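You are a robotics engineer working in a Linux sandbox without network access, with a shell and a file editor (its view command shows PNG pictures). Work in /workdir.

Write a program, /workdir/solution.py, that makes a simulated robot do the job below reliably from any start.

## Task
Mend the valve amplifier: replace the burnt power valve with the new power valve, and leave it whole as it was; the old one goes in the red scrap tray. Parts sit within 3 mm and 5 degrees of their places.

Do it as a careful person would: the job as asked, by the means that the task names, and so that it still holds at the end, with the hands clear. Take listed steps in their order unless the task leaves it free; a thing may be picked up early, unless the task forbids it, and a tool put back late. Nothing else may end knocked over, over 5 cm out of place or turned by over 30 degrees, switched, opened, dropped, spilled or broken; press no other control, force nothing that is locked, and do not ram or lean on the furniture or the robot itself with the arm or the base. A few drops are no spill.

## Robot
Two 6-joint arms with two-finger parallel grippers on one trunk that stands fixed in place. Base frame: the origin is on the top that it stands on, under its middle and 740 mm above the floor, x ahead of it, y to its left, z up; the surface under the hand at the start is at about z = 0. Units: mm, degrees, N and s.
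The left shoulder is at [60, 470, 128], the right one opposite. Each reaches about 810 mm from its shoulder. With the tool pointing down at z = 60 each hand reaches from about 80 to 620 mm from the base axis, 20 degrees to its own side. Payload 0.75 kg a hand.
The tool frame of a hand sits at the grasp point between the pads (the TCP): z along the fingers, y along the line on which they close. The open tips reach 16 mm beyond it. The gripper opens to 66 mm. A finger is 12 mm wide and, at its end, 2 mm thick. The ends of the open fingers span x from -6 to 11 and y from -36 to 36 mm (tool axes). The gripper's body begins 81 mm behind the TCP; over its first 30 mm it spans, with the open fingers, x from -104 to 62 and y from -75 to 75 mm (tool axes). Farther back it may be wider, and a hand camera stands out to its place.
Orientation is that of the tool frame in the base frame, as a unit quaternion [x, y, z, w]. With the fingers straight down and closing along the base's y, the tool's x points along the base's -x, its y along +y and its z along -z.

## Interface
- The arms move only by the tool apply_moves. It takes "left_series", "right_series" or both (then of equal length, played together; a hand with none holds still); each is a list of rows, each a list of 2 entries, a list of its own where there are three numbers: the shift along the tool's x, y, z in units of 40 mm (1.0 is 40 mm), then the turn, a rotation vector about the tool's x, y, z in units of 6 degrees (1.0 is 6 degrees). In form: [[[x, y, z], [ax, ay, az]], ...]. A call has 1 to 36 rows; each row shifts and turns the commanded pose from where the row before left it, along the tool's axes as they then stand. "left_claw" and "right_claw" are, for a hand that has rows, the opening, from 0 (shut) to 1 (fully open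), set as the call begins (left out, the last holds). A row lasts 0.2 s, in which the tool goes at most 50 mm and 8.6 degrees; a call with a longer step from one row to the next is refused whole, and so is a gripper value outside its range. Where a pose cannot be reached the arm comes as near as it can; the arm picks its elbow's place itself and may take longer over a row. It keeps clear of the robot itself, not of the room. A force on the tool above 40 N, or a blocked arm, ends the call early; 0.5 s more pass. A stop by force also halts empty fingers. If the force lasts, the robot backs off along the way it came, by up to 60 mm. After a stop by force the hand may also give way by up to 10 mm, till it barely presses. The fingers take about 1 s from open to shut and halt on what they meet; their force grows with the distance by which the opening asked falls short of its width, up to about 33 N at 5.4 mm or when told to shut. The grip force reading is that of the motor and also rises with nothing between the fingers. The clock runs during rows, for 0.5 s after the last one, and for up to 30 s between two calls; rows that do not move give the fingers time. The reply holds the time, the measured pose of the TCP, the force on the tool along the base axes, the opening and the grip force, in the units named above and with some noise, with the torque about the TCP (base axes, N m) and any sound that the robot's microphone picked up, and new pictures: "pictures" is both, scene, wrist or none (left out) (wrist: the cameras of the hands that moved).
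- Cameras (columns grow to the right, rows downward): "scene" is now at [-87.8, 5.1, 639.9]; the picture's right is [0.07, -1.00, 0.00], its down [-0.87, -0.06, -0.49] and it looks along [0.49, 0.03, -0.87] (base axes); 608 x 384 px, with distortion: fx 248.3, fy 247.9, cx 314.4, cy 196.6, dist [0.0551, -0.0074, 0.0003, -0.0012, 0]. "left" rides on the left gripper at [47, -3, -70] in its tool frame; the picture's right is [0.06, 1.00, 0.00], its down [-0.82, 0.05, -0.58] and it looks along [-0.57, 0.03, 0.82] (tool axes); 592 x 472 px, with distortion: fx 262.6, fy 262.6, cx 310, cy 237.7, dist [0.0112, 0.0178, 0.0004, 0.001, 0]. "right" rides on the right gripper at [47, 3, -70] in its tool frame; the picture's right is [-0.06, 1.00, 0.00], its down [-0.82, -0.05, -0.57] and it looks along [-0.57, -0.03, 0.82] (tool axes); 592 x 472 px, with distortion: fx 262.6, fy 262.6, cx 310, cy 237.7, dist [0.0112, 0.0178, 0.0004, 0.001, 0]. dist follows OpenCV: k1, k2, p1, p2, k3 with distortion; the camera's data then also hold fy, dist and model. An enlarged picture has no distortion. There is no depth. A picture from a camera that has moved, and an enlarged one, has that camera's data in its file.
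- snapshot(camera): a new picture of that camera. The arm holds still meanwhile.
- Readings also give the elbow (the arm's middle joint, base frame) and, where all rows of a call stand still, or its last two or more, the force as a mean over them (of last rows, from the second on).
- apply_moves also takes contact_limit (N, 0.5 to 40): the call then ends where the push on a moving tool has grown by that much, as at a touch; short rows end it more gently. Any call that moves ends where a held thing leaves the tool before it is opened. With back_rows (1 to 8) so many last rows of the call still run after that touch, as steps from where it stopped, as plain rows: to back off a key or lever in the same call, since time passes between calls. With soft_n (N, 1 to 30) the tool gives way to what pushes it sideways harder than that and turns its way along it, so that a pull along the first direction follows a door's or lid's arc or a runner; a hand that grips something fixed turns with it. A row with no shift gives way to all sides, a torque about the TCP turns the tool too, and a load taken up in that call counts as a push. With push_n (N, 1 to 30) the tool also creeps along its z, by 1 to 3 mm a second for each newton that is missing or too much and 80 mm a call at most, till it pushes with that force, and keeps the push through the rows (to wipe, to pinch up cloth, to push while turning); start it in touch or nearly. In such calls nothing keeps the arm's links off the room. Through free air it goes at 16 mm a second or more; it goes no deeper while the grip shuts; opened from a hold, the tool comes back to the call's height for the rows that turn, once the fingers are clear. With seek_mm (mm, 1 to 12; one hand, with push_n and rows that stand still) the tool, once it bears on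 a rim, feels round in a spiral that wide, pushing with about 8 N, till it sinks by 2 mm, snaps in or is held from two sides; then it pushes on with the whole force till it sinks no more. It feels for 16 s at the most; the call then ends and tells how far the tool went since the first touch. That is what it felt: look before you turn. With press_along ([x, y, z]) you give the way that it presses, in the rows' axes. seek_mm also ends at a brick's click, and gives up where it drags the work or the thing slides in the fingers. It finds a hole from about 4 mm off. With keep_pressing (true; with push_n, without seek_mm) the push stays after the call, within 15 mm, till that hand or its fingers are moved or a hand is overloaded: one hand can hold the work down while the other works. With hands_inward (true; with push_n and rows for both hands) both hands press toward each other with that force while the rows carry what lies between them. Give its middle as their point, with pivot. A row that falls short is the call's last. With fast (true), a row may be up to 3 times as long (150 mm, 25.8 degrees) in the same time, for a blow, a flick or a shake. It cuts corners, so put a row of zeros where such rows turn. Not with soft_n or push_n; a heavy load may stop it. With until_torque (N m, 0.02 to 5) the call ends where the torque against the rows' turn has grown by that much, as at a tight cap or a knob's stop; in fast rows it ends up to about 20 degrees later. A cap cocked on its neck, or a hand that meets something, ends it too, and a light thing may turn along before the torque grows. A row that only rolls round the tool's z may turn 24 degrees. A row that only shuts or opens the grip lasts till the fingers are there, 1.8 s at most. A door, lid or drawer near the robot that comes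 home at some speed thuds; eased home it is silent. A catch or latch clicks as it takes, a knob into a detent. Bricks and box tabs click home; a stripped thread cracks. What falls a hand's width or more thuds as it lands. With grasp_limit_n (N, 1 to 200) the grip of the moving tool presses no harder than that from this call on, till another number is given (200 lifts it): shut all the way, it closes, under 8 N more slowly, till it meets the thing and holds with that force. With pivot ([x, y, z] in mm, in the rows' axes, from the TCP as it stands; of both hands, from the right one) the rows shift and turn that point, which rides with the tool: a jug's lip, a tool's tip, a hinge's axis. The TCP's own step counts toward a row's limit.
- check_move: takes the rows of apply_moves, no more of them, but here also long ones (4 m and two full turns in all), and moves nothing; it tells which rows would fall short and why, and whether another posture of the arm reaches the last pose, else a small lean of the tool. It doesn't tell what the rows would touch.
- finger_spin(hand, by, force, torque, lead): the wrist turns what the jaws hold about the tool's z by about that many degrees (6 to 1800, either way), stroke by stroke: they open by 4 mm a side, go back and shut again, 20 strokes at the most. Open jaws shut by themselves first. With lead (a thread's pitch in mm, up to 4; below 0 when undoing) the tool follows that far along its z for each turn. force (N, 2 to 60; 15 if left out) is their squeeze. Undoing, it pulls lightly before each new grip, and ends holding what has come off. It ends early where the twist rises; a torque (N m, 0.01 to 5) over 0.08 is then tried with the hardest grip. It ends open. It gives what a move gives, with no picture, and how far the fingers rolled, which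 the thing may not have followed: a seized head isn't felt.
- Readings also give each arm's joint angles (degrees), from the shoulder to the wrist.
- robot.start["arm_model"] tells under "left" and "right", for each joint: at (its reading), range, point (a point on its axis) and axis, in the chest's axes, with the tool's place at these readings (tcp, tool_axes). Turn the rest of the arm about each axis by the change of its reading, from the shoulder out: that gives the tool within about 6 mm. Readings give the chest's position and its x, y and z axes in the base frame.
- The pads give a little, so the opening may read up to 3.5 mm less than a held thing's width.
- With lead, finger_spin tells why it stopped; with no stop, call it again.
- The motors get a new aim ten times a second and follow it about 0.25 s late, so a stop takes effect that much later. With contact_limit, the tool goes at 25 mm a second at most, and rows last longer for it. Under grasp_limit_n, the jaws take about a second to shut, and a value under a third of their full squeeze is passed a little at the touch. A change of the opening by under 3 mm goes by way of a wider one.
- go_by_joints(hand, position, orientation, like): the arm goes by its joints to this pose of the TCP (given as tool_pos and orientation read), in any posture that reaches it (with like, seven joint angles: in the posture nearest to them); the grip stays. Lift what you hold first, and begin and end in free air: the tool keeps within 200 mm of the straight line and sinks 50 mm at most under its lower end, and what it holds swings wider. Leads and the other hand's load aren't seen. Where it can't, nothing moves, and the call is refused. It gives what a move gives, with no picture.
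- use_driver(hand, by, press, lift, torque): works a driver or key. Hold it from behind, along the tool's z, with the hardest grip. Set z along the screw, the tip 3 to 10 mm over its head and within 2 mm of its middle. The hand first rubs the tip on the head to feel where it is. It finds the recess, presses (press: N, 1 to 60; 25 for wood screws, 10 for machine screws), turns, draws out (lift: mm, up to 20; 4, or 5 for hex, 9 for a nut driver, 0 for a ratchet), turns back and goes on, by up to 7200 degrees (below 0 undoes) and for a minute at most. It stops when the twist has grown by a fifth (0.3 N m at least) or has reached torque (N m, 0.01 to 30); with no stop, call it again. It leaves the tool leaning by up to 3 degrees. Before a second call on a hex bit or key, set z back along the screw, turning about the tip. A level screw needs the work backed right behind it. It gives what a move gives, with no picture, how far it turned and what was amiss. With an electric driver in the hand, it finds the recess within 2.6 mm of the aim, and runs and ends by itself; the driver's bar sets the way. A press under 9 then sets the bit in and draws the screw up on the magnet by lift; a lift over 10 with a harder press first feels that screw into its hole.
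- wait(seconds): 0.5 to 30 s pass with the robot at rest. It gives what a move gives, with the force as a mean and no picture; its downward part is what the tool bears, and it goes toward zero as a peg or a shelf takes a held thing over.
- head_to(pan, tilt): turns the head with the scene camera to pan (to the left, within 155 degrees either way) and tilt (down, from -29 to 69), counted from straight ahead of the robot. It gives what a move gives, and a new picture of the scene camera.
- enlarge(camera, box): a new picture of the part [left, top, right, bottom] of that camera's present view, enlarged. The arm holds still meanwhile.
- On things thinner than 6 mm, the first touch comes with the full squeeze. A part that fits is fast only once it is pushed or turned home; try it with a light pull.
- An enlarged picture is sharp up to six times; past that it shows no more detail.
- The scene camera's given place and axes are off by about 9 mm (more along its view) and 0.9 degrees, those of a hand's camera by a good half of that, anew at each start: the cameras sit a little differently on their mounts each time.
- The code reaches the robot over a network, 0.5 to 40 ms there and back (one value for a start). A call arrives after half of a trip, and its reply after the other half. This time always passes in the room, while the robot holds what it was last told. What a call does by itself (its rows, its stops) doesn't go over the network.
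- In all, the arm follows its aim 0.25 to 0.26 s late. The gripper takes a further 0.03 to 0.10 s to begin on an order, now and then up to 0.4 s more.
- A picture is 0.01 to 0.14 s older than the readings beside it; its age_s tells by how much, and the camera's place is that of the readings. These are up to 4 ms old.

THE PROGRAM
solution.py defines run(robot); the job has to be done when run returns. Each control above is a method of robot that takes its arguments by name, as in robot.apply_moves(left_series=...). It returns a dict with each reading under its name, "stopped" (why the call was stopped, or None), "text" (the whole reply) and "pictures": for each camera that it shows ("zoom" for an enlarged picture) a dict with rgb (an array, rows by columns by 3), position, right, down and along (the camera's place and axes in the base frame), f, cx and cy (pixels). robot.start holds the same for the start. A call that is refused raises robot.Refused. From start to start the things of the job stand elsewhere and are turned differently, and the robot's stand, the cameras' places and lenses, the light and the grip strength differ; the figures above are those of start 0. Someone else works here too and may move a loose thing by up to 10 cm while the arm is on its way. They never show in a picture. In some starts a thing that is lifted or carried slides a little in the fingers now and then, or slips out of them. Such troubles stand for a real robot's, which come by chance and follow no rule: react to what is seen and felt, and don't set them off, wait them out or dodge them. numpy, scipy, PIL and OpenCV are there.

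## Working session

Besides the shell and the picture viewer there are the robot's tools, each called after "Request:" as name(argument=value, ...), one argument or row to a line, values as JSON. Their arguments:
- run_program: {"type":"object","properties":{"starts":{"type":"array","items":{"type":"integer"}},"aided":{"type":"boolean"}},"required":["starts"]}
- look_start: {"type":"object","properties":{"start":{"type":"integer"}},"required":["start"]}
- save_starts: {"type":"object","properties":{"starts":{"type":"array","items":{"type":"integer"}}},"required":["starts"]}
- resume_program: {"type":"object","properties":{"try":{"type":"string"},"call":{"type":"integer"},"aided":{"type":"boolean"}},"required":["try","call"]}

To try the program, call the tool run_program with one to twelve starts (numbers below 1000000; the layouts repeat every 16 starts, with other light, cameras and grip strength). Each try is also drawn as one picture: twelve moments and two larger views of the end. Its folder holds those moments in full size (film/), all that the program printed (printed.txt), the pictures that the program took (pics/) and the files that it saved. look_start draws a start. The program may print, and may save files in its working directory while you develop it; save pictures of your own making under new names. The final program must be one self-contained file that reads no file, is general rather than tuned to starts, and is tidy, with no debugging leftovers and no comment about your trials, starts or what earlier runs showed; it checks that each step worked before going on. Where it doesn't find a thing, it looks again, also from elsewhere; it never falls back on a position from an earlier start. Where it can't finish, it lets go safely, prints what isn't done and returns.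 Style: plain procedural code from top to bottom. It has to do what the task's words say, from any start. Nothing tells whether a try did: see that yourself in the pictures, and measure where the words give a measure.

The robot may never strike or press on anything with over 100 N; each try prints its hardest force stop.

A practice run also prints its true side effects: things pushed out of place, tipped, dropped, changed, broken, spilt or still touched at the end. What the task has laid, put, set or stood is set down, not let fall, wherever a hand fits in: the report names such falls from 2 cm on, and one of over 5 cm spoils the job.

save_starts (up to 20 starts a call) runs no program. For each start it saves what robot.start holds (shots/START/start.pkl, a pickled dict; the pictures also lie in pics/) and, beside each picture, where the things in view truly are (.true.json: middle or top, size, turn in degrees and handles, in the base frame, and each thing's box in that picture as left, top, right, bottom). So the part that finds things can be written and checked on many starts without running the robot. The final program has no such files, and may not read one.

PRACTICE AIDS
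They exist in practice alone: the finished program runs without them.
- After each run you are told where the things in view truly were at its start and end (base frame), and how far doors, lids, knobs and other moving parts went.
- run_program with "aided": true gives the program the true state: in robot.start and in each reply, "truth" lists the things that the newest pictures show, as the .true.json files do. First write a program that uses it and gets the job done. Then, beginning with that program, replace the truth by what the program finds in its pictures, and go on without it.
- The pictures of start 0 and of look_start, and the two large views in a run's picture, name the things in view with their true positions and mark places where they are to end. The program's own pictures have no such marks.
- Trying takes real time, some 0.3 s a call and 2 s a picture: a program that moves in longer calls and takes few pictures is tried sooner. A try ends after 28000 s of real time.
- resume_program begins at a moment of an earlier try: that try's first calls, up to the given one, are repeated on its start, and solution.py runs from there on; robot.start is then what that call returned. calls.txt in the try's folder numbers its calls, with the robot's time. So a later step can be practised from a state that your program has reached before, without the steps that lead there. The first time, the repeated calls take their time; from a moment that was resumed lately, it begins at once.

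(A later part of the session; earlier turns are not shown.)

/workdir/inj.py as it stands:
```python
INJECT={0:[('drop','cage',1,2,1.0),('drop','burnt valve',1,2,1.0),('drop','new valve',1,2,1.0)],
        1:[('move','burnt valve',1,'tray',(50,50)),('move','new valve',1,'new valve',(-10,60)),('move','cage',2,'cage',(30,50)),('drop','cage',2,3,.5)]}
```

Request:
run_program(
  starts=[19,30,21,22,24,26,32,33],
  aided=true,
)

```text
start 19: the program ran to its end; ended at 360 s after 168 calls; force stops 0; side effects: none; picture: runs/014_start19/film.png
truly, at the start (base frame, mm): grey valve amplifier middle [207.0, -16.0, 67.0], turned -81.0 degrees; red driver valve middle [153.0, 37.0, 90.0], turned -81.0 degrees; new power valve middle [257.0, -341.0, 46.0], turned -107.0 degrees; brown rectifier valve middle [171.0, -82.0, 94.0], turned -81.0 degrees; black valve cage middle [162.0, -23.0, 118.0], turned -81.0 degrees; burnt power valve middle [162.0, -23.0, 98.0], turned -81.0 degrees; red scrap tray top [166.0, 254.0, 4.0], turned -111.0 degrees; wooden valve holder middle [153.0, -258.0, 12.0], turned -90.0 degrees; red scrap tray middle [166.0, 254.0, 15.0], turned -111.0 degrees; red t-shirt middle [512.0, -423.0, 44.0], its own corners (two of the hem, then the upper outer ends) [[418.0, -430.0, 3.0], [522.0, -404.0, 2.0], [431.0, -551.0, 12.0], [443.0, -363.0, 1.0]], the middle of its top edge [622.0, -455.0, 5.0], 12% lying open; blue polishing cloth middle [472.0, 438.0, 1.0], its own corners [[344.0, 569.0, 2.0], [339.0, 320.0, 1.0], [592.0, 312.0, 1.0], [596.0, 562.0, 1.0]], 100% lying open
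truly, at the end (base frame, mm): grey valve amplifier middle [207.0, -16.0, 67.0], turned -81.0 degrees; red driver valve middle [153.0, 37.0, 90.0], turned -81.0 degrees; new power valve middle [162.0, -23.0, 98.0], turned -81.0 degrees; brown rectifier valve middle [171.0, -82.0, 94.0], turned -81.0 degrees; black valve cage middle [162.0, -23.0, 118.0], turned -81.0 degrees; burnt power valve middle [159.0, 261.0, 20.0], turned 176.0 degrees; red scrap tray top [166.0, 254.0, 4.0], turned -111.0 degrees; red t-shirt middle [512.0, -423.0, 44.0], its own corners (two of the hem, then the upper outer ends) [[418.0, -430.0, 3.0], [522.0, -404.0, 2.0], [431.0, -551.0, 12.0], [443.0, -363.0, 1.0]], the middle of its top edge [622.0, -455.0, 5.0], 12% lying open; blue polishing cloth middle [472.0, 438.0, 1.0], its own corners [[344.0, 569.0, 2.0], [339.0, 320.0, 1.0], [592.0, 312.0, 1.0], [596.0, 562.0, 1.0]], 100% lying open; red scrap tray middle [166.0, 254.0, 15.0], turned -111.0 degrees; wooden valve holder middle [153.0, -258.0, 12.0], turned -90.0 degrees

start 30: the program ran to its end; ended at 402 s after 170 calls; force stops 0; side effects: none; picture: runs/014_start30/film.png
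truly, at the start (base frame, mm): grey valve amplifier middle [225.0, -24.0, 67.0], turned -124.0 degrees; red driver valve middle [221.0, 51.0, 90.0], turned -124.0 degrees; new power valve middle [33.0, -255.0, 15.0], turned -95.0 degrees; brown rectifier valve middle [154.0, -48.0, 94.0], turned -124.0 degrees; black valve cage middle [187.0, 2.0, 118.0], turned -124.0 degrees; burnt power valve middle [187.0, 2.0, 98.0], turned -124.0 degrees; red scrap tray top [201.0, 259.0, 4.0], turned -89.0 degrees; red scrap tray middle [201.0, 259.0, 15.0], turned -89.0 degrees; wooden valve holder middle [145.0, -260.0, 12.0], turned -85.0 degrees
truly, at the end (base frame, mm): grey valve amplifier middle [225.0, -24.0, 67.0], turned -124.0 degrees; red driver valve middle [221.0, 51.0, 90.0], turned -124.0 degrees; new power valve middle [332.0, -358.0, 16.0], turned -22.0 degrees; brown rectifier valve middle [154.0, -48.0, 94.0], turned -124.0 degrees; black valve cage middle [381.0, -199.0, 56.0], turned -124.0 degrees; burnt power valve middle [212.0, 256.0, 19.0], turned -175.0 degrees; red scrap tray top [201.0, 258.0, 4.0], turned -89.0 degrees; red t-shirt middle [512.0, -423.0, 44.0], its own corners (two of the hem, then the upper outer ends) [[418.0, -430.0, 3.0], [522.0, -404.0, 2.0], [431.0, -551.0, 12.0], [443.0, -363.0, 1.0]], the middle of its top edge [622.0, -455.0, 5.0], 12% lying open; wooden valve holder middle [145.0, -260.0, 12.0], turned -85.0 degrees; blue polishing cloth middle [472.0, 438.0, 1.0], its own corners [[344.0, 569.0, 2.0], [339.0, 320.0, 1.0], [592.0, 312.0, 1.0], [596.0, 562.0, 1.0]], 100% lying open; red scrap tray middle [201.0, 258.0, 15.0], turned -89.0 degrees
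Trouble while trying to plug in the new valve: the holder is no longer where it was
Trouble while trying to plug in the new valve: the holder is no longer where it was
Trouble while trying to plug in the new valve: the holder is no longer where it was
Trouble while trying to plug in the new valve: the holder is no longer where it was
Trouble while trying to plug in the new valve: the holder is no longer where it was
Not done: plug in the new valve, put the cage back

start 21: the program ran to its end; ended at 389 s after 176 calls; force stops 0; side effects: none; picture: runs/014_start21/film.png
truly, at the start (base frame, mm): grey valve amplifier middle [166.0, -5.0, 67.0], turned -91.0 degrees; red driver valve middle [122.0, 55.0, 90.0], turned -91.0 degrees; new power valve middle [201.0, -281.0, 46.0], turned -38.0 degrees; brown rectifier valve middle [120.0, -65.0, 94.0], turned -91.0 degrees; black valve cage middle [121.0, -5.0, 118.0], turned -91.0 degrees; burnt power valve middle [121.0, -5.0, 98.0], turned -91.0 degrees; red scrap tray top [83.0, 259.0, 4.0], turned -102.0 degrees; wooden valve holder middle [108.0, -268.0, 12.0], turned -118.0 degrees; red scrap tray middle [83.0, 259.0, 15.0], turned -102.0 degrees; blue polishing cloth middle [472.0, 438.0, 1.0], its own corners [[344.0, 569.0, 2.0], [339.0, 320.0, 1.0], [592.0, 313.0, 1.0], [596.0, 562.0, 1.0]], 100% lying open
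truly, at the end (base frame, mm): grey valve amplifier middle [166.0, -5.0, 67.0], turned -91.0 degrees; red driver valve middle [122.0, 55.0, 90.0], turned -91.0 degrees; new power valve middle [121.0, -5.0, 98.0], turned -91.0 degrees; brown rectifier valve middle [120.0, -65.0, 94.0], turned -91.0 degrees; black valve cage middle [121.0, -5.0, 118.0], turned -91.0 degrees; burnt power valve middle [83.0, 261.0, 20.0], turned 131.0 degrees; red scrap tray top [83.0, 259.0, 4.0], turned -102.0 degrees; red t-shirt middle [512.0, -422.0, 44.0], its own corners (two of the hem, then the upper outer ends) [[418.0, -430.0, 3.0], [522.0, -404.0, 2.0], [431.0, -551.0, 12.0], [443.0, -363.0, 1.0]], the middle of its top edge [622.0, -454.0, 5.0], 12% lying open; blue polishing cloth middle [472.0, 438.0, 1.0], its own corners [[344.0, 569.0, 2.0], [339.0, 320.0, 1.0], [592.0, 313.0, 1.0], [596.0, 562.0, 1.0]], 100% lying open; wooden valve holder middle [108.0, -268.0, 12.0], turned -118.0 degrees; red scrap tray middle [83.0, 259.0, 15.0], turned -102.0 degrees

start 22: the program ran to its end; ended at 357 s after 156 calls; force stops 0; side effects: none; picture: runs/014_start22/film.png
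truly, at the start (base frame, mm): grey valve amplifier middle [206.0, -16.0, 67.0], turned -96.0 degrees; red driver valve middle [168.0, 49.0, 90.0], turned -96.0 degrees; new power valve middle [35.0, -203.0, 46.0], turned 125.0 degrees; brown rectifier valve middle [155.0, -71.0, 94.0], turned -96.0 degrees; black valve cage middle [161.0, -11.0, 118.0], turned -96.0 degrees; burnt power valve middle [161.0, -11.0, 98.0], turned -96.0 degrees; red scrap tray top [121.0, 245.0, 4.0], turned -96.0 degrees; wooden valve holder middle [127.0, -269.0, 12.0], turned -76.0 degrees; red scrap tray middle [121.0, 245.0, 15.0], turned -96.0 degrees; red t-shirt middle [512.0, -423.0, 44.0], its own corners (two of the hem, then the upper outer ends) [[418.0, -430.0, 3.0], [522.0, -404.0, 2.0], [431.0, -551.0, 12.0], [443.0, -363.0, 1.0]], the middle of its top edge [622.0, -455.0, 5.0], 12% lying open; blue polishing cloth middle [472.0, 438.0, 1.0], its own corners [[344.0, 569.0, 2.0], [339.0, 320.0, 1.0], [592.0, 312.0, 1.0], [596.0, 562.0, 1.0]], 100% lying open
truly, at the end (base frame, mm): grey valve amplifier middle [206.0, -16.0, 67.0], turned -96.0 degrees; red driver valve middle [168.0, 49.0, 90.0], turned -96.0 degrees; new power valve middle [161.0, -11.0, 98.0], turned -97.0 degrees; brown rectifier valve middle [155.0, -71.0, 94.0], turned -96.0 degrees; black valve cage middle [161.0, -11.0, 118.0], turned -97.0 degrees; burnt power valve middle [123.0, 244.0, 20.0], turned 158.0 degrees; red scrap tray top [121.0, 245.0, 4.0], turned -96.0 degrees; red t-shirt middle [512.0, -423.0, 44.0], its own corners (two of the hem, then the upper outer ends) [[418.0, -430.0, 3.0], [522.0, -404.0, 2.0], [431.0, -551.0, 12.0], [443.0, -363.0, 1.0]], the middle of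 its top edge [622.0, -455.0, 5.0], 12% lying open; blue polishing cloth middle [472.0, 438.0, 1.0], its own corners [[344.0, 569.0, 2.0], [339.0, 320.0, 1.0], [592.0, 312.0, 1.0], [596.0, 562.0, 1.0]], 100% lying open; wooden valve holder middle [127.0, -269.0, 12.0], turned -76.0 degrees; red scrap tray middle [121.0, 245.0, 15.0], turned -96.0 degrees

start 24: the program ran to its end; ended at 350 s after 156 calls; force stops 0; side effects: none; picture: runs/014_start24/film.png
truly, at the start (base frame, mm): grey valve amplifier middle [264.0, -23.0, 67.0], turned -71.0 degrees; red driver valve middle [202.0, 19.0, 90.0], turned -71.0 degrees; new power valve middle [190.0, -319.0, 46.0], turned 6.0 degrees; brown rectifier valve middle [241.0, -94.0, 94.0], turned -71.0 degrees; black valve cage middle [222.0, -38.0, 118.0], turned -71.0 degrees; burnt power valve middle [222.0, -38.0, 98.0], turned -71.0 degrees; red scrap tray top [69.0, 250.0, 4.0], turned -78.0 degrees; wooden valve holder middle [120.0, -265.0, 12.0], turned -88.0 degrees; blue polishing cloth middle [472.0, 438.0, 1.0], its own corners [[344.0, 569.0, 2.0], [339.0, 320.0, 1.0], [592.0, 312.0, 1.0], [596.0, 562.0, 1.0]], 100% lying open; red t-shirt middle [512.0, -423.0, 44.0], its own corners (two of the hem, then the upper outer ends) [[418.0, -430.0, 3.0], [522.0, -404.0, 2.0], [431.0, -551.0, 12.0], [443.0, -363.0, 1.0]], the middle of its top edge [622.0, -455.0, 5.0], 12% lying open
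truly, at the end (base frame, mm): grey valve amplifier middle [264.0, -23.0, 67.0], turned -71.0 degrees; red driver valve middle [202.0, 19.0, 90.0], turned -71.0 degrees; new power valve middle [222.0, -38.0, 98.0], turned -71.0 degrees; brown rectifier valve middle [241.0, -94.0, 94.0], turned -71.0 degrees; black valve cage middle [222.0, -38.0, 118.0], turned -71.0 degrees; burnt power valve middle [69.0, 256.0, 20.0], turned 71.0 degrees; red scrap tray top [69.0, 250.0, 4.0], turned -78.0 degrees; red t-shirt middle [512.0, -423.0, 44.0], its own corners (two of the hem, then the upper outer ends) [[418.0, -430.0, 3.0], [522.0, -404.0, 2.0], [431.0, -551.0, 12.0], [443.0, -363.0, 1.0]], the middle of its top edge [622.0, -455.0, 5.0], 12% lying open; blue polishing cloth middle [472.0, 438.0, 1.0], its own corners [[344.0, 569.0, 2.0], [339.0, 320.0, 1.0], [592.0, 312.0, 1.0], [596.0, 562.0, 1.0]], 100% lying open; wooden valve holder middle [120.0, -265.0, 12.0], turned -88.0 degrees; red scrap tray middle [69.0, 250.0, 15.0], turned -78.0 degrees

start 26: the program ran to its end; ended at 970 s after 657 calls; force stops 0; side effects: none; picture: runs/014_start26/film.png
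truly, at the start (base frame, mm): grey valve amplifier middle [255.0, -69.0, 67.0], turned -167.0 degrees; red driver valve middle [303.0, -12.0, 90.0], turned -167.0 degrees; new power valve middle [194.0, -315.0, 46.0], turned -157.0 degrees; brown rectifier valve middle [186.0, -39.0, 94.0], turned -167.0 degrees; black valve cage middle [245.0, -26.0, 118.0], turned -167.0 degrees; burnt power valve middle [245.0, -26.0, 98.0], turned -167.0 degrees; red scrap tray top [127.0, 244.0, 4.0], turned -101.0 degrees; red t-shirt middle [512.0, -423.0, 44.0], its own corners (two of the hem, then the upper outer ends) [[418.0, -430.0, 3.0], [522.0, -404.0, 2.0], [431.0, -551.0, 12.0], [443.0, -363.0, 1.0]], the middle of its top edge [622.0, -455.0, 5.0], 12% lying open; wooden valve holder middle [116.0, -278.0, 12.0], turned -84.0 degrees; red scrap tray middle [127.0, 244.0, 15.0], turned -101.0 degrees; blue polishing cloth middle [472.0, 438.0, 1.0], its own corners [[344.0, 569.0, 2.0], [339.0, 320.0, 1.0], [592.0, 312.0, 1.0], [596.0, 562.0, 1.0]], 100% lying open
truly, at the end (base frame, mm): grey valve amplifier middle [255.0, -69.0, 67.0], turned -167.0 degrees; red driver valve middle [303.0, -12.0, 90.0], turned -167.0 degrees; new power valve middle [194.0, -315.0, 46.0], turned -157.0 degrees; brown rectifier valve middle [186.0, -39.0, 94.0], turned -167.0 degrees; black valve cage middle [249.0, -46.0, 123.0], turned -167.0 degrees; burnt power valve middle [245.0, -26.0, 98.0], turned -167.0 degrees; red scrap tray top [127.0, 244.0, 4.0], turned -101.0 degrees; red t-shirt middle [512.0, -423.0, 44.0], its own corners (two of the hem, then the upper outer ends) [[418.0, -430.0, 3.0], [522.0, -404.0, 2.0], [431.0, -551.0, 12.0], [443.0, -363.0, 1.0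]], the middle of its top edge [622.0, -455.0, 5.0], 12% lying open; blue polishing cloth middle [472.0, 438.0, 1.0], its own corners [[344.0, 569.0, 2.0], [339.0, 320.0, 1.0], [592.0, 312.0, 1.0], [596.0, 562.0, 1.0]], 100% lying open; wooden valve holder middle [116.0, -278.0, 12.0], turned -84.0 degrees; red scrap tray middle [127.0, 244.0, 15.0], turned -101.0 degrees
Trouble while trying to take the cage off: the cage slipped out of the fingers
Trouble while trying to put the burnt valve in the tray: the burnt valve is nowhere to be seen
Trouble while trying to put the burnt valve in the tray: the burnt valve is nowhere to be seen
Trouble while trying to put the burnt valve in the tray: the burnt valve is nowhere to be seen
Trouble while trying to put the burnt valve in the tray: the burnt valve is nowhere to be seen
Trouble while trying to put the burnt valve in the tray: the burnt valve is nowhere to be seen
Not done: put the burnt valve in the tray, plug in the new valve, put the cage back

start 32: the program ran to its end; ended at 541 s after 254 calls; force stops 0; side effects: none; picture: runs/014_start32/film.png
truly, at the start (base frame, mm): grey valve amplifier middle [237.0, 24.0, 67.0], turned -70.0 degrees; red driver valve middle [174.0, 65.0, 90.0], turned -70.0 degrees; new power valve middle [211.0, -300.0, 46.0], turned 166.0 degrees; brown rectifier valve middle [216.0, -47.0, 94.0], turned -70.0 degrees; black valve cage middle [195.0, 9.0, 118.0], turned -70.0 degrees; burnt power valve middle [195.0, 9.0, 98.0], turned -70.0 degrees; red scrap tray top [210.0, 296.0, 4.0], turned -90.0 degrees; wooden valve holder middle [178.0, -212.0, 12.0], turned -97.0 degrees; red scrap tray middle [210.0, 296.0, 15.0], turned -90.0 degrees
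truly, at the end (base frame, mm): grey valve amplifier middle [237.0, 24.0, 67.0], turned -70.0 degrees; red driver valve middle [174.0, 65.0, 90.0], turned -70.0 degrees; new power valve middle [412.0, -209.0, 16.0], turned -70.0 degrees; brown rectifier valve middle [216.0, -47.0, 94.0], turned -70.0 degrees; black valve cage middle [430.0, 223.0, 56.0], turned -54.0 degrees; burnt power valve middle [186.0, 308.0, 19.0], turned -7.0 degrees; red scrap tray top [210.0, 296.0, 4.0], turned -90.0 degrees; red t-shirt middle [512.0, -373.0, 44.0], its own corners (two of the hem, then the upper outer ends) [[418.0, -380.0, 3.0], [522.0, -354.0, 2.0], [431.0, -501.0, 12.0], [443.0, -313.0, 1.0]], the middle of its top edge [622.0, -405.0, 5.0], 12% lying open; blue polishing cloth middle [472.0, 488.0, 1.0], its own corners [[344.0, 619.0, 2.0], [340.0, 370.0, 1.0], [592.0, 362.0, 1.0], [596.0, 612.0, 1.0]], 100% lying open; red scrap tray middle [210.0, 296.0, 15.0], turned -90.0 degrees; wooden valve holder middle [178.0, -212.0, 12.0], turned -97.0 degrees
Trouble while trying to check the arms: the left hand's camera does not show the amplifier
Trouble while trying to take the cage off: the cage slipped out of the fingers
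Trouble while trying to put the burnt valve in the tray: the burnt valve slipped out of the fingers
Trouble while trying to plug in the new valve: the new valve slipped out of the fingers
Trouble while trying to plug in the new valve: the holder is no longer where it was
Trouble while trying to plug in the new valve: the holder is no longer where it was
Trouble while trying to plug in the new valve: the holder is no longer where it was
Trouble while trying to plug in the new valve: the holder is no longer where it was
Not done: plug in the new valve, put the cage back

start 33: the program ran to its end; ended at 475 s after 204 calls; force stops 0; side effects: none; picture: runs/014_start33/film.png
truly, at the start (base frame, mm): grey valve amplifier middle [237.0, -30.0, 67.0], turned -71.0 degrees; red driver valve middle [175.0, 12.0, 90.0], turned -71.0 degrees; new power valve middle [49.0, -248.0, 46.0], turned -151.0 degrees; brown rectifier valve middle [214.0, -102.0, 94.0], turned -71.0 degrees; black valve cage middle [194.0, -45.0, 118.0], turned -71.0 degrees; burnt power valve middle [194.0, -45.0, 98.0], turned -71.0 degrees; red scrap tray top [129.0, 244.0, 4.0], turned -100.0 degrees; wooden valve holder middle [169.0, -290.0, 12.0], turned -62.0 degrees; blue polishing cloth middle [472.0, 438.0, 1.0], its own corners [[344.0, 569.0, 2.0], [339.0, 320.0, 1.0], [592.0, 312.0, 1.0], [596.0, 562.0, 1.0]], 100% lying open; red scrap tray middle [129.0, 244.0, 15.0], turned -100.0 degrees
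truly, at the end (base frame, mm): grey valve amplifier middle [237.0, -30.0, 67.0], turned -71.0 degrees; red driver valve middle [175.0, 12.0, 90.0], turned -71.0 degrees; new power valve middle [194.0, -45.0, 98.0], turned -71.0 degrees; brown rectifier valve middle [214.0, -102.0, 94.0], turned -71.0 degrees; black valve cage middle [520.0, 296.0, 29.0], turned -74.0 degrees; burnt power valve middle [128.0, 249.0, 19.0], turned -40.0 degrees; red scrap tray top [129.0, 244.0, 4.0], turned -100.0 degrees; red t-shirt middle [512.0, -423.0, 44.0], its own corners (two of the hem, then the upper outer ends) [[418.0, -430.0, 3.0], [522.0, -404.0, 2.0], [431.0, -551.0, 12.0], [443.0, -363.0, 1.0]], the middle of its top edge [622.0, -455.0, 5.0], 12% lying open; wooden valve holder middle [169.0, -290.0, 12.0], turned -62.0 degrees; blue polishing cloth middle [476.0, 442.0, 1.0], its own corners [[343.0, 568.0, 2.0], [349.0, 318.0, 1.0], [599.0, 321.0, 1.0], [596.0, 568.0, 1.0]], 100% lying open; red scrap tray middle [129.0, 244.0, 15.0], turned -100.0 degrees
Trouble while trying to put the burnt valve in the tray: the tray is no longer where it was
Trouble while trying to plug in the new valve: the new valve is no longer where it was
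Trouble while trying to put the cage back: the cage is no longer where it was
Trouble while trying to put the cage back: the cage slipped out of the fingers
Trouble while trying to put the cage back: no hand can reach the cage
Trouble while trying to put the cage back: no hand can reach the cage
Trouble while trying to put the cage back: no hand can reach the cage
Not done: put the cage back
```

```bash
cd /workdir && wc -l vis.py vis2.py parts.py stripe.py arm.py cal.py hnd.py job.py rec.py inj.py && cat job.py
```

```text
  216 vis.py
   81 vis2.py
   73 parts.py
   33 stripe.py
  233 arm.py
  165 cal.py
  202 hnd.py
  310 job.py
   64 rec.py
    2 inj.py
 1379 total


# ---------------------------------------------------------------- getting ready

def new_hand(robot, side):
    model, chest = robot.start['arm_model'][side], np.array(robot.start['chest position'])
    hand = {'side': side, 'model': model, 'chest': chest, 'shoulder': chest + model['point'][1], 'load': None,
            'first tool': frame(model['tcp'], Rotation.from_matrix(np.transpose(model['tool_axes'])).as_matrix()),
            'fault': np.zeros(15), 'fixes': []}
    take_reading(hand, robot.start, lost=True)
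    hand['mount'] = inv(tool_pose(hand)) @ camera_pose(robot.start['pictures'][side])
    return hand


def check_cameras(robot, world):
    """Finds how each hand's camera sits from where it sees the fingers, against other ground if need be."""
    offsets = np.array([frame(shift, np.eye(3)) for shift in itertools.product(range(-20, 21, 2), repeat=3)])
    for hand in world['hands']:
        for place in ((370, 230), (300, 330), (420, 130)):
            park(robot, world, place)
            sightings = []
            for opening in (24, 66):
                grip(robot, hand, opening)
                sightings.append((dict(hand_view(robot, hand), pose=hand['mount']), hand['fingers'], ()))
            fingers, _, _ = search(sightings, [frame()], offsets, (5, 5, 5, 0.02, 0.02, 0.02), 5)
            fingers, match, _ = fit(sightings, fingers, (5, 5, 5, 0.4, 0.4, 0.4), (4, 3, 2, 2))
            note('mount', match, gap(frame(), fingers))  #DEV
            if match.mean() > 0.6:
                hand['mount'] = inv(fingers) @ hand['mount']
                break
        else:
            raise RuntimeError(f"the {hand['side']} hand's camera does not show its fingers")


def find_amplifier(robot, world):
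    """Finds the amplifier and, since it stands level on the table, corrects the scene camera's pose by it."""
    for pan in (0, 20, -20):
        guesses = [frame((260, 6 * pan, 0), (0, 0, a)) for a in range(0, 360, 6)]
        pose, match, _ = search([(look_around(robot, world, pan), WHOLE, ())], guesses, shifts(180, 6),
                                (30, 30, 10, 0.5, 0.5, 10), 1.5)
        view = scene_view(robot, world, around(WHOLE, pose, 8))
        pose, match, _ = fit([(view, WHOLE, ())], pose, (30, 30, 30, 3, 3, 10))
        if match[0] > 0.7:
            break
        park(robot, world)
    else:
        raise RuntimeError('the amplifier is nowhere to be seen')
    place = pose[:3, 3] - 0.7 * pose[2, 3] * view['pose'][:3, 2] / view['pose'][2, 2]
    level = frame(place * (1, 1, 0), (0, 0, heading(pose[:, 0])))
    correction = inv(view['pose']) @ level @ inv(pose) @ view['pose']
    world['head fault'] = world['head fault'] @ correction
    world['overview']['pose'] = world['overview']['pose'] @ correction
    world['poses'].update({name: level @ SEATS[name] for name in AS_FOUND})
    note('amp', match, gap(frame(), pose), gap(frame(), level), tru('amplifier'))  #DEV


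def check_arms(robot, world):
    """Learns each arm's faults from looks at the amplifier in different postures."""
    middle = carried(world['poses']['amplifier'], (0, -20, 260))
    for hand in world['hands']:
        outward = unit((middle - hand['shoulder']) * (1, 1, 0))
        for back, lean, roll in ((90, 0, 0), (20, 15, 70), (20, 15, -70), (60, 10, -35), (60, 10, 35)):
            poses = [frame(middle - (back + 2 * more) * outward) @ turned(heading(outward), 180 - lean - more)
                     @ turned(roll) for more in range(0, 45, 5)]
            pose = next((pose for pose in poses if reaches(world, hand, [pose], laden_skin(hand), room=35)), None)
            if len(hand['fixes']) < 3 and pose is not None:
                travel(robot, world, hand, pose)
                take_bearings(robot, world, hand, WHOLE, AS_FOUND, 4.5 if hand['fixes'] else 9)
        park(robot, world)
        note(hand['fault'])  #DEV
        if len(hand['fixes']) < 3:
            raise RuntimeError(f"the {hand['side']} hand's camera does not show the amplifier")
    world['poses']['trunk'] = frame(np.mean([hand['fault'][6:9] for hand in world['hands']], 0))


def find_loose_things(robot, world):
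    for name in ('tray', 'holder', 'new valve'):
        find(robot, world, name)
    world['bare places'] = bare_places(robot, world, seat_of(world, 'cage'), ('tray', 'holder', 'new valve'))


# ---------------------------------------------------------------- the job

def cage_grasps(pose):
    return [(pose, grasp(99, azimuth, lean)) for lean in (0, 10, -10, 20, -20, 35, -35) for azimuth in (0, 180)]


def side_grasps(pose, leans):
    """Grasps of a valve with the wrist toward its -x, the side that is up when it lies."""
    spins = range(0, 360, 15) if stands(pose) else (0, 15, -15)
    return [(pose @ turned(spin), grasp(64, 180 * (lean > 0), lean)) for lean in leans for spin in spins]


def laid_down(place, slopes=(14, 22, 30)):
    """Poses in which a valve lies nearly level around a place, with its base on the ground."""
    return [place @ turned(turn) @ frame((-45, 0, 16 - 0.3 * slope), (0, 90 - slope, 0))
            for slope in slopes for turn in (0, 180, 30, -30, 150, -150, 60, -60, 120, -120)]


def take_cage_off(robot, world):
    hand, poses = hand_with(world, 'cage'), world['poses']
    if not hand:
        if not is_seated(robot, world, 'cage'):
            find(robot, world, 'cage')
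        if poses['cage'][2, 3] < 45:
            return
        hand = pick(robot, world, 'cage', cage_grasps(poses['cage']), world['bare places'])
    place = carry(robot, world, hand, world['bare places'])
    check_hold(robot, world, hand)
    set_down(robot, world, hand, place)
    check_place(robot, world, hand, 'cage')


def is_scrapped(robot, world):
    park(robot, world)
    for name in ('tray', 'burnt valve'):
        find(robot, world, name)
    middle = carried(inv(world['poses']['tray']) @ world['poses']['burnt valve'], (0, 0, 48))
    return np.all(abs(middle) < (66, 51, 30))


def scrap_burnt_valve(robot, world):
    name, poses = 'burnt valve', world['poses']
    hand = hand_with(world, name)
    find(robot, world, 'tray')
    if not hand:
        if not is_seated(robot, world, name) and is_scrapped(robot, world):
            return
        leans = (40, -40, 30, -30) if stands(poses[name]) else (75, -75, 90, -90, 60, -60, 105, -105)
        hand = pick(robot, world, name, side_grasps(poses[name], leans), laid_down(raised(poses['tray'], 4), [14]))
    carry(robot, world, hand, laid_down(raised(poses['tray'], 4)))
    if not spot(robot, world, 'tray', [poses['tray'][:3, 3]], 20):
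        check_place(robot, world, hand, 'tray')
    check_hold(robot, world, hand)
    set_down(robot, world, hand, carry(robot, world, hand, laid_down(raised(poses['tray'], 4))))
    if not is_scrapped(robot, world):
        raise RuntimeError('the burnt valve does not lie in the tray')


def stand_up_new_valve(robot, world):
    """Stands the new valve in the wooden holder, where it can be seen all round and taken from above."""
    name, poses = 'new valve', world['poses']
    find(robot, world, 'holder')
    goals = [poses['holder'] @ frame((0, 0, 9), (0, 0, spin)) for spin in range(0, 360, 15)]
    options = side_grasps(poses[name], (55, 62, 70, -45, -55, 80, 90))
    hand = hand_with(world, name) or pick(robot, world, name, options, goals)
    goals.sort(key=lambda goal: norm(posture(hand, goal @ inv(hand['hold'])) - hand['angles']))
    goal = carry(robot, world, hand, goals)
    check_hold(robot, world, hand)
    check_place(robot, world, hand, 'holder')
    goal = frame(carried(poses['holder'], (0, 0, 9)), goal[:3, :3])
    line_up(robot, world, hand, goal, 19)
    if lower(robot, hand, goal, -4)[0] > 7:
        raise RuntimeError('the new valve does not go into the holder')
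    let_go(robot, world, hand)
    park(robot, world)
    find(robot, world, name)
    if not stands(poses[name]):
        raise RuntimeError('the new valve does not stand in the holder')


def read_stripe(robot, world):
    """Finds which way the standing new valve's stripe faces, looking from other sides if need be."""
    name, poses = 'new valve', world['poses']
    view = scene_view(robot, world, around(SHAPES[name], poses[name], 10))
    poses[name] = by_its_stripe(world, poses[name], [(view, None, bodies(world, [name]))], 0)
    hand = nearest_hands(world, poses[name])[0]
    away = heading(poses[name][:3, 3] - view['pose'][:3, 3])
    for azimuth in away + np.array([0, 70, -70, 35, -35, 110, -110, 145, -145, 180]):
        if world['stripe'] > CLEAR_STRIPE:
            return
        posts = [frame(poses[name][:3, 3]) @ turned(azimuth) @ frame((out, 0, 0)) @ grasp(125, 0, lean)
                 for out in (30, 60) for lean in (0, 15, -15, 30)]
        post = next((post for post in posts if reaches(world, hand, [post], laden_skin(hand), room=15)), None)
        if post is not None:
            grip(robot, hand, 50)
            travel(robot, world, hand, post)
            sighting = (check_place(robot, world, hand, name), None, bodies(world, [name], hand))
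            poses[name] = by_its_stripe(world, poses[name], [sighting], world['stripe'])


def fit_new_valve(robot, world):
    """Plugs the new valve in with its stripe toward the arrow on the chassis, so that the spigot's key fits."""
    name, poses, seat = 'new valve', world['poses'], seat_of(world, 'new valve')
    world['stripe'] = 0
    if not hand_with(world, name):
        find(robot, world, name)
    if hand_with(world, name) or not stands(poses[name]):
        stand_up_new_valve(robot, world)
    read_stripe(robot, world)
    options = [(poses[name], grasp(64, aside - 90, lean))
               for asides in ((45, -45, 20, -20, 0, 65, -65), (90, -90, 135, -135, 180))
               for lean in (0, 12, -12, 24, -24) for aside in asides]
    hand = pick(robot, world, name, options, [seat])
    carry(robot, world, hand, [seat])
    check_hold(robot, world, hand)
    if world['stripe'] < CLEAR_STRIPE:
        raise RuntimeError("the new valve's stripe does not show")
    if norm(gap(seat, pose_of(world, name))[3:]) > 15:
        carry(robot, world, hand, [seat])
    plug_in(robot, world, hand, 14)


def stand_up_cage(robot, world):
    """Takes the cage that lies on its side by the ends of its handle and tips it upright where it is."""
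    pose = world['poses']['cage']
    up = np.sign(pose[2, 1])
    goal = frame(carried(pose, (0, -28 * up, 60)), (0, 0, heading(pose[:, 0])))
    options = [(pose, grasp(104, 90 * up * np.sign(lean), lean)) for lean in (50, -50, 65, -65, 35, -35, 76, -76)]
    hand = take_hold(robot, world, 'cage', options, [goal])
    for tilt in (70, 50, 30, 15, 0):
        edge = goal @ frame((0, up * (88 * tilt / 90 - 28), 8))
        glide(robot, hand, edge @ turned(x=up * tilt) @ frame((0, 28 * up, 0)) @ inv(hand['hold']), 5, touching=True)
    check_hold(robot, world, hand)
    set_down(robot, world, hand, goal)
    park(robot, world)
    find(robot, world, 'cage')
    if not stands(world['poses']['cage']):
        raise RuntimeError('the cage does not stand up')


def put_cage_back(robot, world):
    hand, poses, seat = hand_with(world, 'cage'), world['poses'], seat_of(world, 'cage')
    if not hand:
        find(robot, world, 'cage')
        if not stands(poses['cage']):
            stand_up_cage(robot, world)
        hand = pick(robot, world, 'cage', cage_grasps(poses['cage']), [seat])
    carry(robot, world, hand, [seat])
    check_hold(robot, world, hand)
    glide(robot, hand, raised(seat, headroom('cage', seat) - 6) @ inv(hand['hold']))
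    plug_in(robot, world, hand, 10)


def check_amplifier(robot, world):
    """Follows the amplifier, and what is on it, if it no longer stands where it stood."""
    poses, solids = world['poses'], SHAPES['amplifier']
    before, others = poses['amplifier'], bodies(world, ['amplifier'])
    view = scene_view(robot, world, around(solids, before, 8))
    pose, match, _ = fit([(view, solids, others)], before, resting_spread('amplifier', before))
    note('amp again', match, gap(before, pose))  #DEV
    if match[0] < 0.5 or norm(gap(before, pose)) > 2:
        spot(robot, world, 'amplifier', [before[:3, 3]], 110)
    if norm(gap(before, poses['amplifier'])) > 2:
        for name in [name for name in poses if poses[name][2, 3] > 45]:
            poses[name] = poses['amplifier'] @ inv(before) @ poses[name]
        for hand in world['hands']:
            del hand['fixes'][3:]
            learn(hand)


def recover(robot, world):
    """Lets things come to rest, takes a load back over where it came from and parks the empty hands."""
    reply = robot.wait(seconds=3)
    for hand in world['hands']:
        take_reading(hand, reply, lost=True)
        name = hand['load']
        if has_lost_load(hand):
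            world['poses'][name], hand['load'] = pose_of(world, name), None
        rise_clear(robot, world, hand)
        if hand['load'] and first_goal(world, hand, name, inv(hand['hold']), [world['poses'][name]], 2) is not None:
            carry(robot, world, hand, [world['poses'][name]])
    park(robot, world)
    look_around(robot, world)
    note([tru(n) for n in ('cage', 'burnt valve', 'new valve', 'tray', 'holder')])  #DEV
    if 'amplifier' in world['poses']:
        check_amplifier(robot, world)


def clear_hands(robot, world):
    """Puts whatever is still held down on bare table and takes the hands away."""
    for hand in world['hands']:
        name = hand['load']
        if name:
            others = [pose[:3, 3] for other, pose in world['poses'].items() if other != name]
            places = [place for place in world['bare places'] if norm(others - place[:3, 3], axis=1).min() > 160]
            goals = places if name == 'cage' else [goal for place in places[:40] for goal in laid_down(place, (14, 40))]
            set_down(robot, world, hand, carry(robot, world, hand, goals + [world['poses'][name]]))
    park(robot, world)


def attempt(robot, world, title, step):
    """Does a step, taking it up again after any trouble. Tells whether it got done."""
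    for tries in range(5):
        try:
            if tries:
                recover(robot, world)
            step(robot, world)
            return True
        except (RuntimeError, robot.Refused) as trouble:
            print(f'Trouble while trying to {title}: {trouble}')
            note('TROUBLE', trouble)  #DEV
    return False


STEPS = [("check the hands' cameras", check_cameras), ('find the amplifier', find_amplifier),
         ('check the arms', check_arms), ('find the loose things', find_loose_things),
         ('take the cage off', take_cage_off), ('put the burnt valve in the tray', scrap_burnt_valve),
         ('plug in the new valve', fit_new_valve), ('put the cage back', put_cage_back)]


def run(robot):
    world = {'hands': [new_hand(robot, side) for side in ('left', 'right')], 'poses': {'trunk': frame()},
             'head fault': frame(), 'stripe': 0}
    for index, (title, step) in enumerate(STEPS):
        note('=====', title, _tm.process_time()); _pk.dump(world, open(f'world{_N[0]}.pkl', 'wb'))  #DEV
        if not attempt(robot, world, title, step):
            attempt(robot, world, 'clear the hands', clear_hands)
            print('Not done:', ', '.join(title for title, _ in STEPS[index:]))
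            return
```

```bash
cd /workdir && cat cal.py
```

```text
# ---------------------------------------------------------------- looking

def around(solids, pose, margin):
    return np.vstack([carried(pose, skin_of(solids)) + margin * way for way in np.r_[np.eye(3), -np.eye(3)]])


def look_around(robot, world, pan=0):
    picture = robot.head_to(pan=pan, tilt=65)['pictures']['scene']
    world['overview'] = view_of(picture, camera_pose(picture) @ world['head fault'])
    return world['overview']


def scene_view(robot, world, points):
    """An enlarged picture of the scene camera that holds these points."""
    size = np.array(world['overview']['rgb'].shape[1::-1])
    spots = np.clip(pixels(world['overview'], points), 0, size)
    half = size / 2 * np.clip((np.ptp(spots, axis=0) / size).max(), 1 / 6, 1)
    middle = np.clip((spots.min(0) + spots.max(0)) / 2, half, size - half)
    box = np.round(np.r_[middle - half, middle + half]).astype(int).tolist()
    picture = robot.enlarge(camera='scene', box=box)['pictures']['zoom']
    return view_of(picture, camera_pose(picture) @ world['head fault'])


def hand_view(robot, hand):
    picture = send(robot, hand, [hand['command']], pictures='wrist')['pictures'][hand['side']]
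    return view_of(picture, eye_pose(hand, hand['angles'], hand['fault']))


def learn(hand):
    """Fits the hand's faults to all its sightings of the amplifier; the newest counts most."""
    for _ in range(2):
        fault, normal = hand['fault'], np.diag(FAULT_SPREAD ** -2)
        pull = -normal @ fault
        for age, (angles, seen, truly, covariance) in enumerate(hand['fixes'][::-1]):
            misses = np.array([gap(truly, eye_pose(hand, angles, fault + d) @ seen) for d in np.eye(16, 15) * 0.01])
            slopes = (misses[:15] - misses[15]).T / 0.01
            play = np.array([0.03, 0.04, 0.04, 0.1, 0.1, 0.1, 0.3, 0.3, 0.3]) * (1 if age else 0.25)
            weight = inv(4 * covariance + slopes[:, :9] * play ** 2 @ slopes[:, :9].T)
            normal, pull = normal + slopes.T @ weight @ slopes, pull - slopes.T @ weight @ misses[15]
        hand['fault'] = fault + np.linalg.solve(normal, pull)


def take_bearings(robot, world, hand, solids=SHAPES['amplifier'], but=('amplifier',), doubt=3):
    """A picture of the hand's camera; where it shows the amplifier, that tells where the hand truly is."""
    view, amplifier = hand_view(robot, hand), world['poses']['amplifier']
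    seen, match, covariance = search([(view, solids, bodies(world, but, hand))], [amplifier], swings(view, doubt),
                                     (20, 20, 20, 5, 5, 5), 2)
    note('fix', match, gap(view['pose'], amplifier @ inv(seen) @ view['pose']), np.sqrt(np.diag(covariance))[[0, 3]])  #DEV
    if match[0] > 0.6 and np.trace(covariance[3:, 3:]) < 12:
        hand['fixes'].append((hand['angles'], inv(view['pose']) @ seen, amplifier, covariance))
        learn(hand)
    return dict(view, pose=eye_pose(hand, hand['angles'], hand['fault']))


# ---------------------------------------------------------------- finding things

TABLE_EDGE = -50
REDNESS = {'tray': (2, 9), 'holder': (1.45, 3), 'burnt valve': (1.4, 3), 'new valve': (0, 1.55)}  # red over blue
ON_ITS_SIDE = {'valve': frame((-48, 0, 16.5), (0, 91.5, 0)), 'cage': frame((0, 50, 28), (90, 0, 0))}


def resting_spread(name, pose, shift=(15, 0.5), turn=(0.3, 10)):
    """A spread in a resting thing's own axes from (level, upright) pairs; a valve's spin does not show."""
    upright = np.argmax(abs(pose[2, :3])) == np.arange(3)
    spread = np.r_[np.where(upright, *shift[::-1]), np.where(upright, *turn[::-1])]
    return np.r_[spread[:5], 0.01] if 'valve' in name else spread


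def ways_to_rest(name):
    """Poses in which a thing may rest around the origin: those standing, then those lying."""
    turns = [0] if 'valve' in name else range(0, 360 if name == 'amplifier' else 180, 6)
    lying = [[turned(a) @ pose for a in range(0, 360, 9)] for kind, pose in ON_ITS_SIDE.items() if kind in name]
    return [[turned(a) for a in turns], *lying]


def colour_fits(view, name, pose, others):
    """Whether a thing that is told by its colour is as much redder than grey as it should be."""
    if name not in REDNESS:
        return True
    points = carried(pose, skin_of([part for part in SHAPES[name] if part['colour'][0] > BLACK[0]]))
    ways, eye = unit(points - view['pose'][:3, 3]), view['pose'][:3, 3]
    spots = pixels(view, points[cast(others, eye, ways)[0] > norm(points - eye, axis=1)])
    if len(spots) < 10:
        return False
    red, _, blue = np.median(sample(view['rgb'], spots), 0) + 10
    note('colour', name, red / blue)  #DEV
    return REDNESS[name][0] < red / blue < REDNESS[name][1]


def spot(robot, world, name, places, extent, view=None):
    """Seeks a thing within extent of some places, then makes sure of it in a close-up."""
    solids, others, found = SHAPES[name], bodies(world, [name]), []
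    view = view or scene_view(robot, world, around(solids, frame(places[0]), extent + 30))
    pixel = norm(places[0] - view['pose'][:3, 3]) / view['f'][0]
    for poses in ways_to_rest(name):
        guesses, spread = [frame(place) @ pose for place in places for pose in poses], resting_spread(name, poses[0])
        pose, match, _ = search([(view, solids, others)], guesses, shifts(extent, max(3, 1.5 * pixel)), spread,
                                np.clip(2 / pixel, 1, 4), tries=6)
        note('spot', name, match, pose[:3, 3])  #DEV
        if match[0] > (0.2 if pixel > 2 else 0.4) and pose[0, 3] > TABLE_EDGE:
            close = scene_view(robot, world, around(solids, pose, 110 if name == 'tray' else 20))
            pose, match, _ = search([(close, solids, others)], [pose], shifts(min(extent, 15), 1.5), spread, 3, tries=2)
            note('close', name, match, pose[:3, 3], tru(name))  #DEV
            if match[0] > (0.45 if name == 'tray' else 0.56) and colour_fits(close, name, pose, others):
                found.append((match[0], pose))
                if match[0] > 0.85:
                    break
    if found:
        pose = max(found, key=lambda item: item[0])[1]
        if name in ('cage', 'tray', 'holder') and pose[:, 0] @ world['poses'].get(name, pose)[:, 0] < 0:
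            pose = pose @ turned(180)  # alike end for end: it keeps the way round that it had
        world['poses'][name] = pose
    return bool(found)


def ledges(world, name):
    """The patches above the table (middle and extent) on which a thing may have come to rest."""
    patches = [('amplifier', (0, -45, z), 25) for z in (62, 67, 72)] if name == 'cage' else []
    if 'valve' in name:
        patches = [('holder', (0, 0, 9), 3), ('tray', (0, 0, 4), 55), ('amplifier', (0, -45, 58), 3),
                   ('amplifier', (-75, -20, 62), 80), ('amplifier', (75, -20, 62), 80), ('holder', (0, 0, 23), 35)]
    return [(carried(world['poses'][under], middle), extent) for under, middle, extent in patches if under in world['poses']]


def find(robot, world, name):
    """Finds a loose thing: near its last place, then anywhere, then again with the head and the arms elsewhere."""
    tiles = np.array([(x, y, 0) for x in (160, -40, 360, 560) for y in (-200, 200, 0, -400, 400)])
    if name in world['poses']:
        last = carried(world['poses'][name], skin_of(SHAPES[name]).mean(0)) * (1, 1, 0)
        tiles = tiles[np.argsort(norm(tiles - last, axis=1))]
        near = [(place, extent) for place, extent in ledges(world, name) if norm((place - last)[:2]) < extent + 30]
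        if any(spot(robot, world, name, [place], extent) for place, extent in near + [(last, 110)]):
            return
    for pan, parking in ((0, (330, 400)), (-12, (300, 560))):
        park(robot, world, parking)
        if spot(robot, world, name, tiles, 100, look_around(robot, world, pan)):
            return
        if any(spot(robot, world, name, [place], extent) for place, extent in ledges(world, name) + [(t, 105) for t in tiles]):
            return
    raise RuntimeError(f'the {name} is nowhere to be seen')


def bare_places(robot, world, start, keep_off):
    """Poses on bare table for a thing up to the cage's size: near the start pose, little turned, off the named things."""
    view = look_around(robot, world)
    grid = np.moveaxis(np.mgrid[-100:760:10, -700:701:10, 0:1], 0, -1)[:, :, 0].astype(float)
    points, spots, eye = grid.reshape(-1, 3), pixels(view, grid), view['pose'][:3, 3]
    light = sample(np.log(cv2.GaussianBlur(view['rgb'], (0, 0), 1) + 10), spots)
    light -= np.median(light[10:65, 25:-25].reshape(-1, 3), 0)
    bare = (np.ptp(light, axis=2) < 0.15) & (abs(light.mean(2)) < 0.45) & in_picture(view, spots)
    bare &= sample(np.hypot(*edge_map(view, 1)).mean(2), spots) < 0.05
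    bare &= np.isinf(cast(bodies(world), eye, unit(points - eye))[0]).reshape(bare.shape)
    room = 10 * cv2.distanceTransform(np.pad(np.uint8(bare), 1), cv2.DIST_L2, 5)[1:-1, 1:-1]
    cost = norm(points - start[:3, 3], axis=1)
    cost += sum(2 * np.maximum(0, 230 - norm(points - world['poses'][name][:3, 3], axis=1)) for name in keep_off)
    cost += 4 * np.maximum(0, np.min([norm(points - hand['shoulder'], axis=1) for hand in world['hands']], 0) - 450)
    places = []
    for turn in range(-90, 91, 15):
        pose = turned(heading(start[:, 0]) + turn)
        least = np.min([sample(room, (grid + x * pose[:3, 0] - points[0])[..., 1::-1] / 10) for x in (-70, 0, 70)], 0).ravel()
        rating = cost + 6 * np.maximum(0, 85 - least) + abs(turn)
        places += [(rating[i], frame(points[i]) @ pose) for i in np.flatnonzero(least > 55)[::5]]
    return [pose for _, pose in sorted(places, key=lambda item: item[0])[:400]]
```

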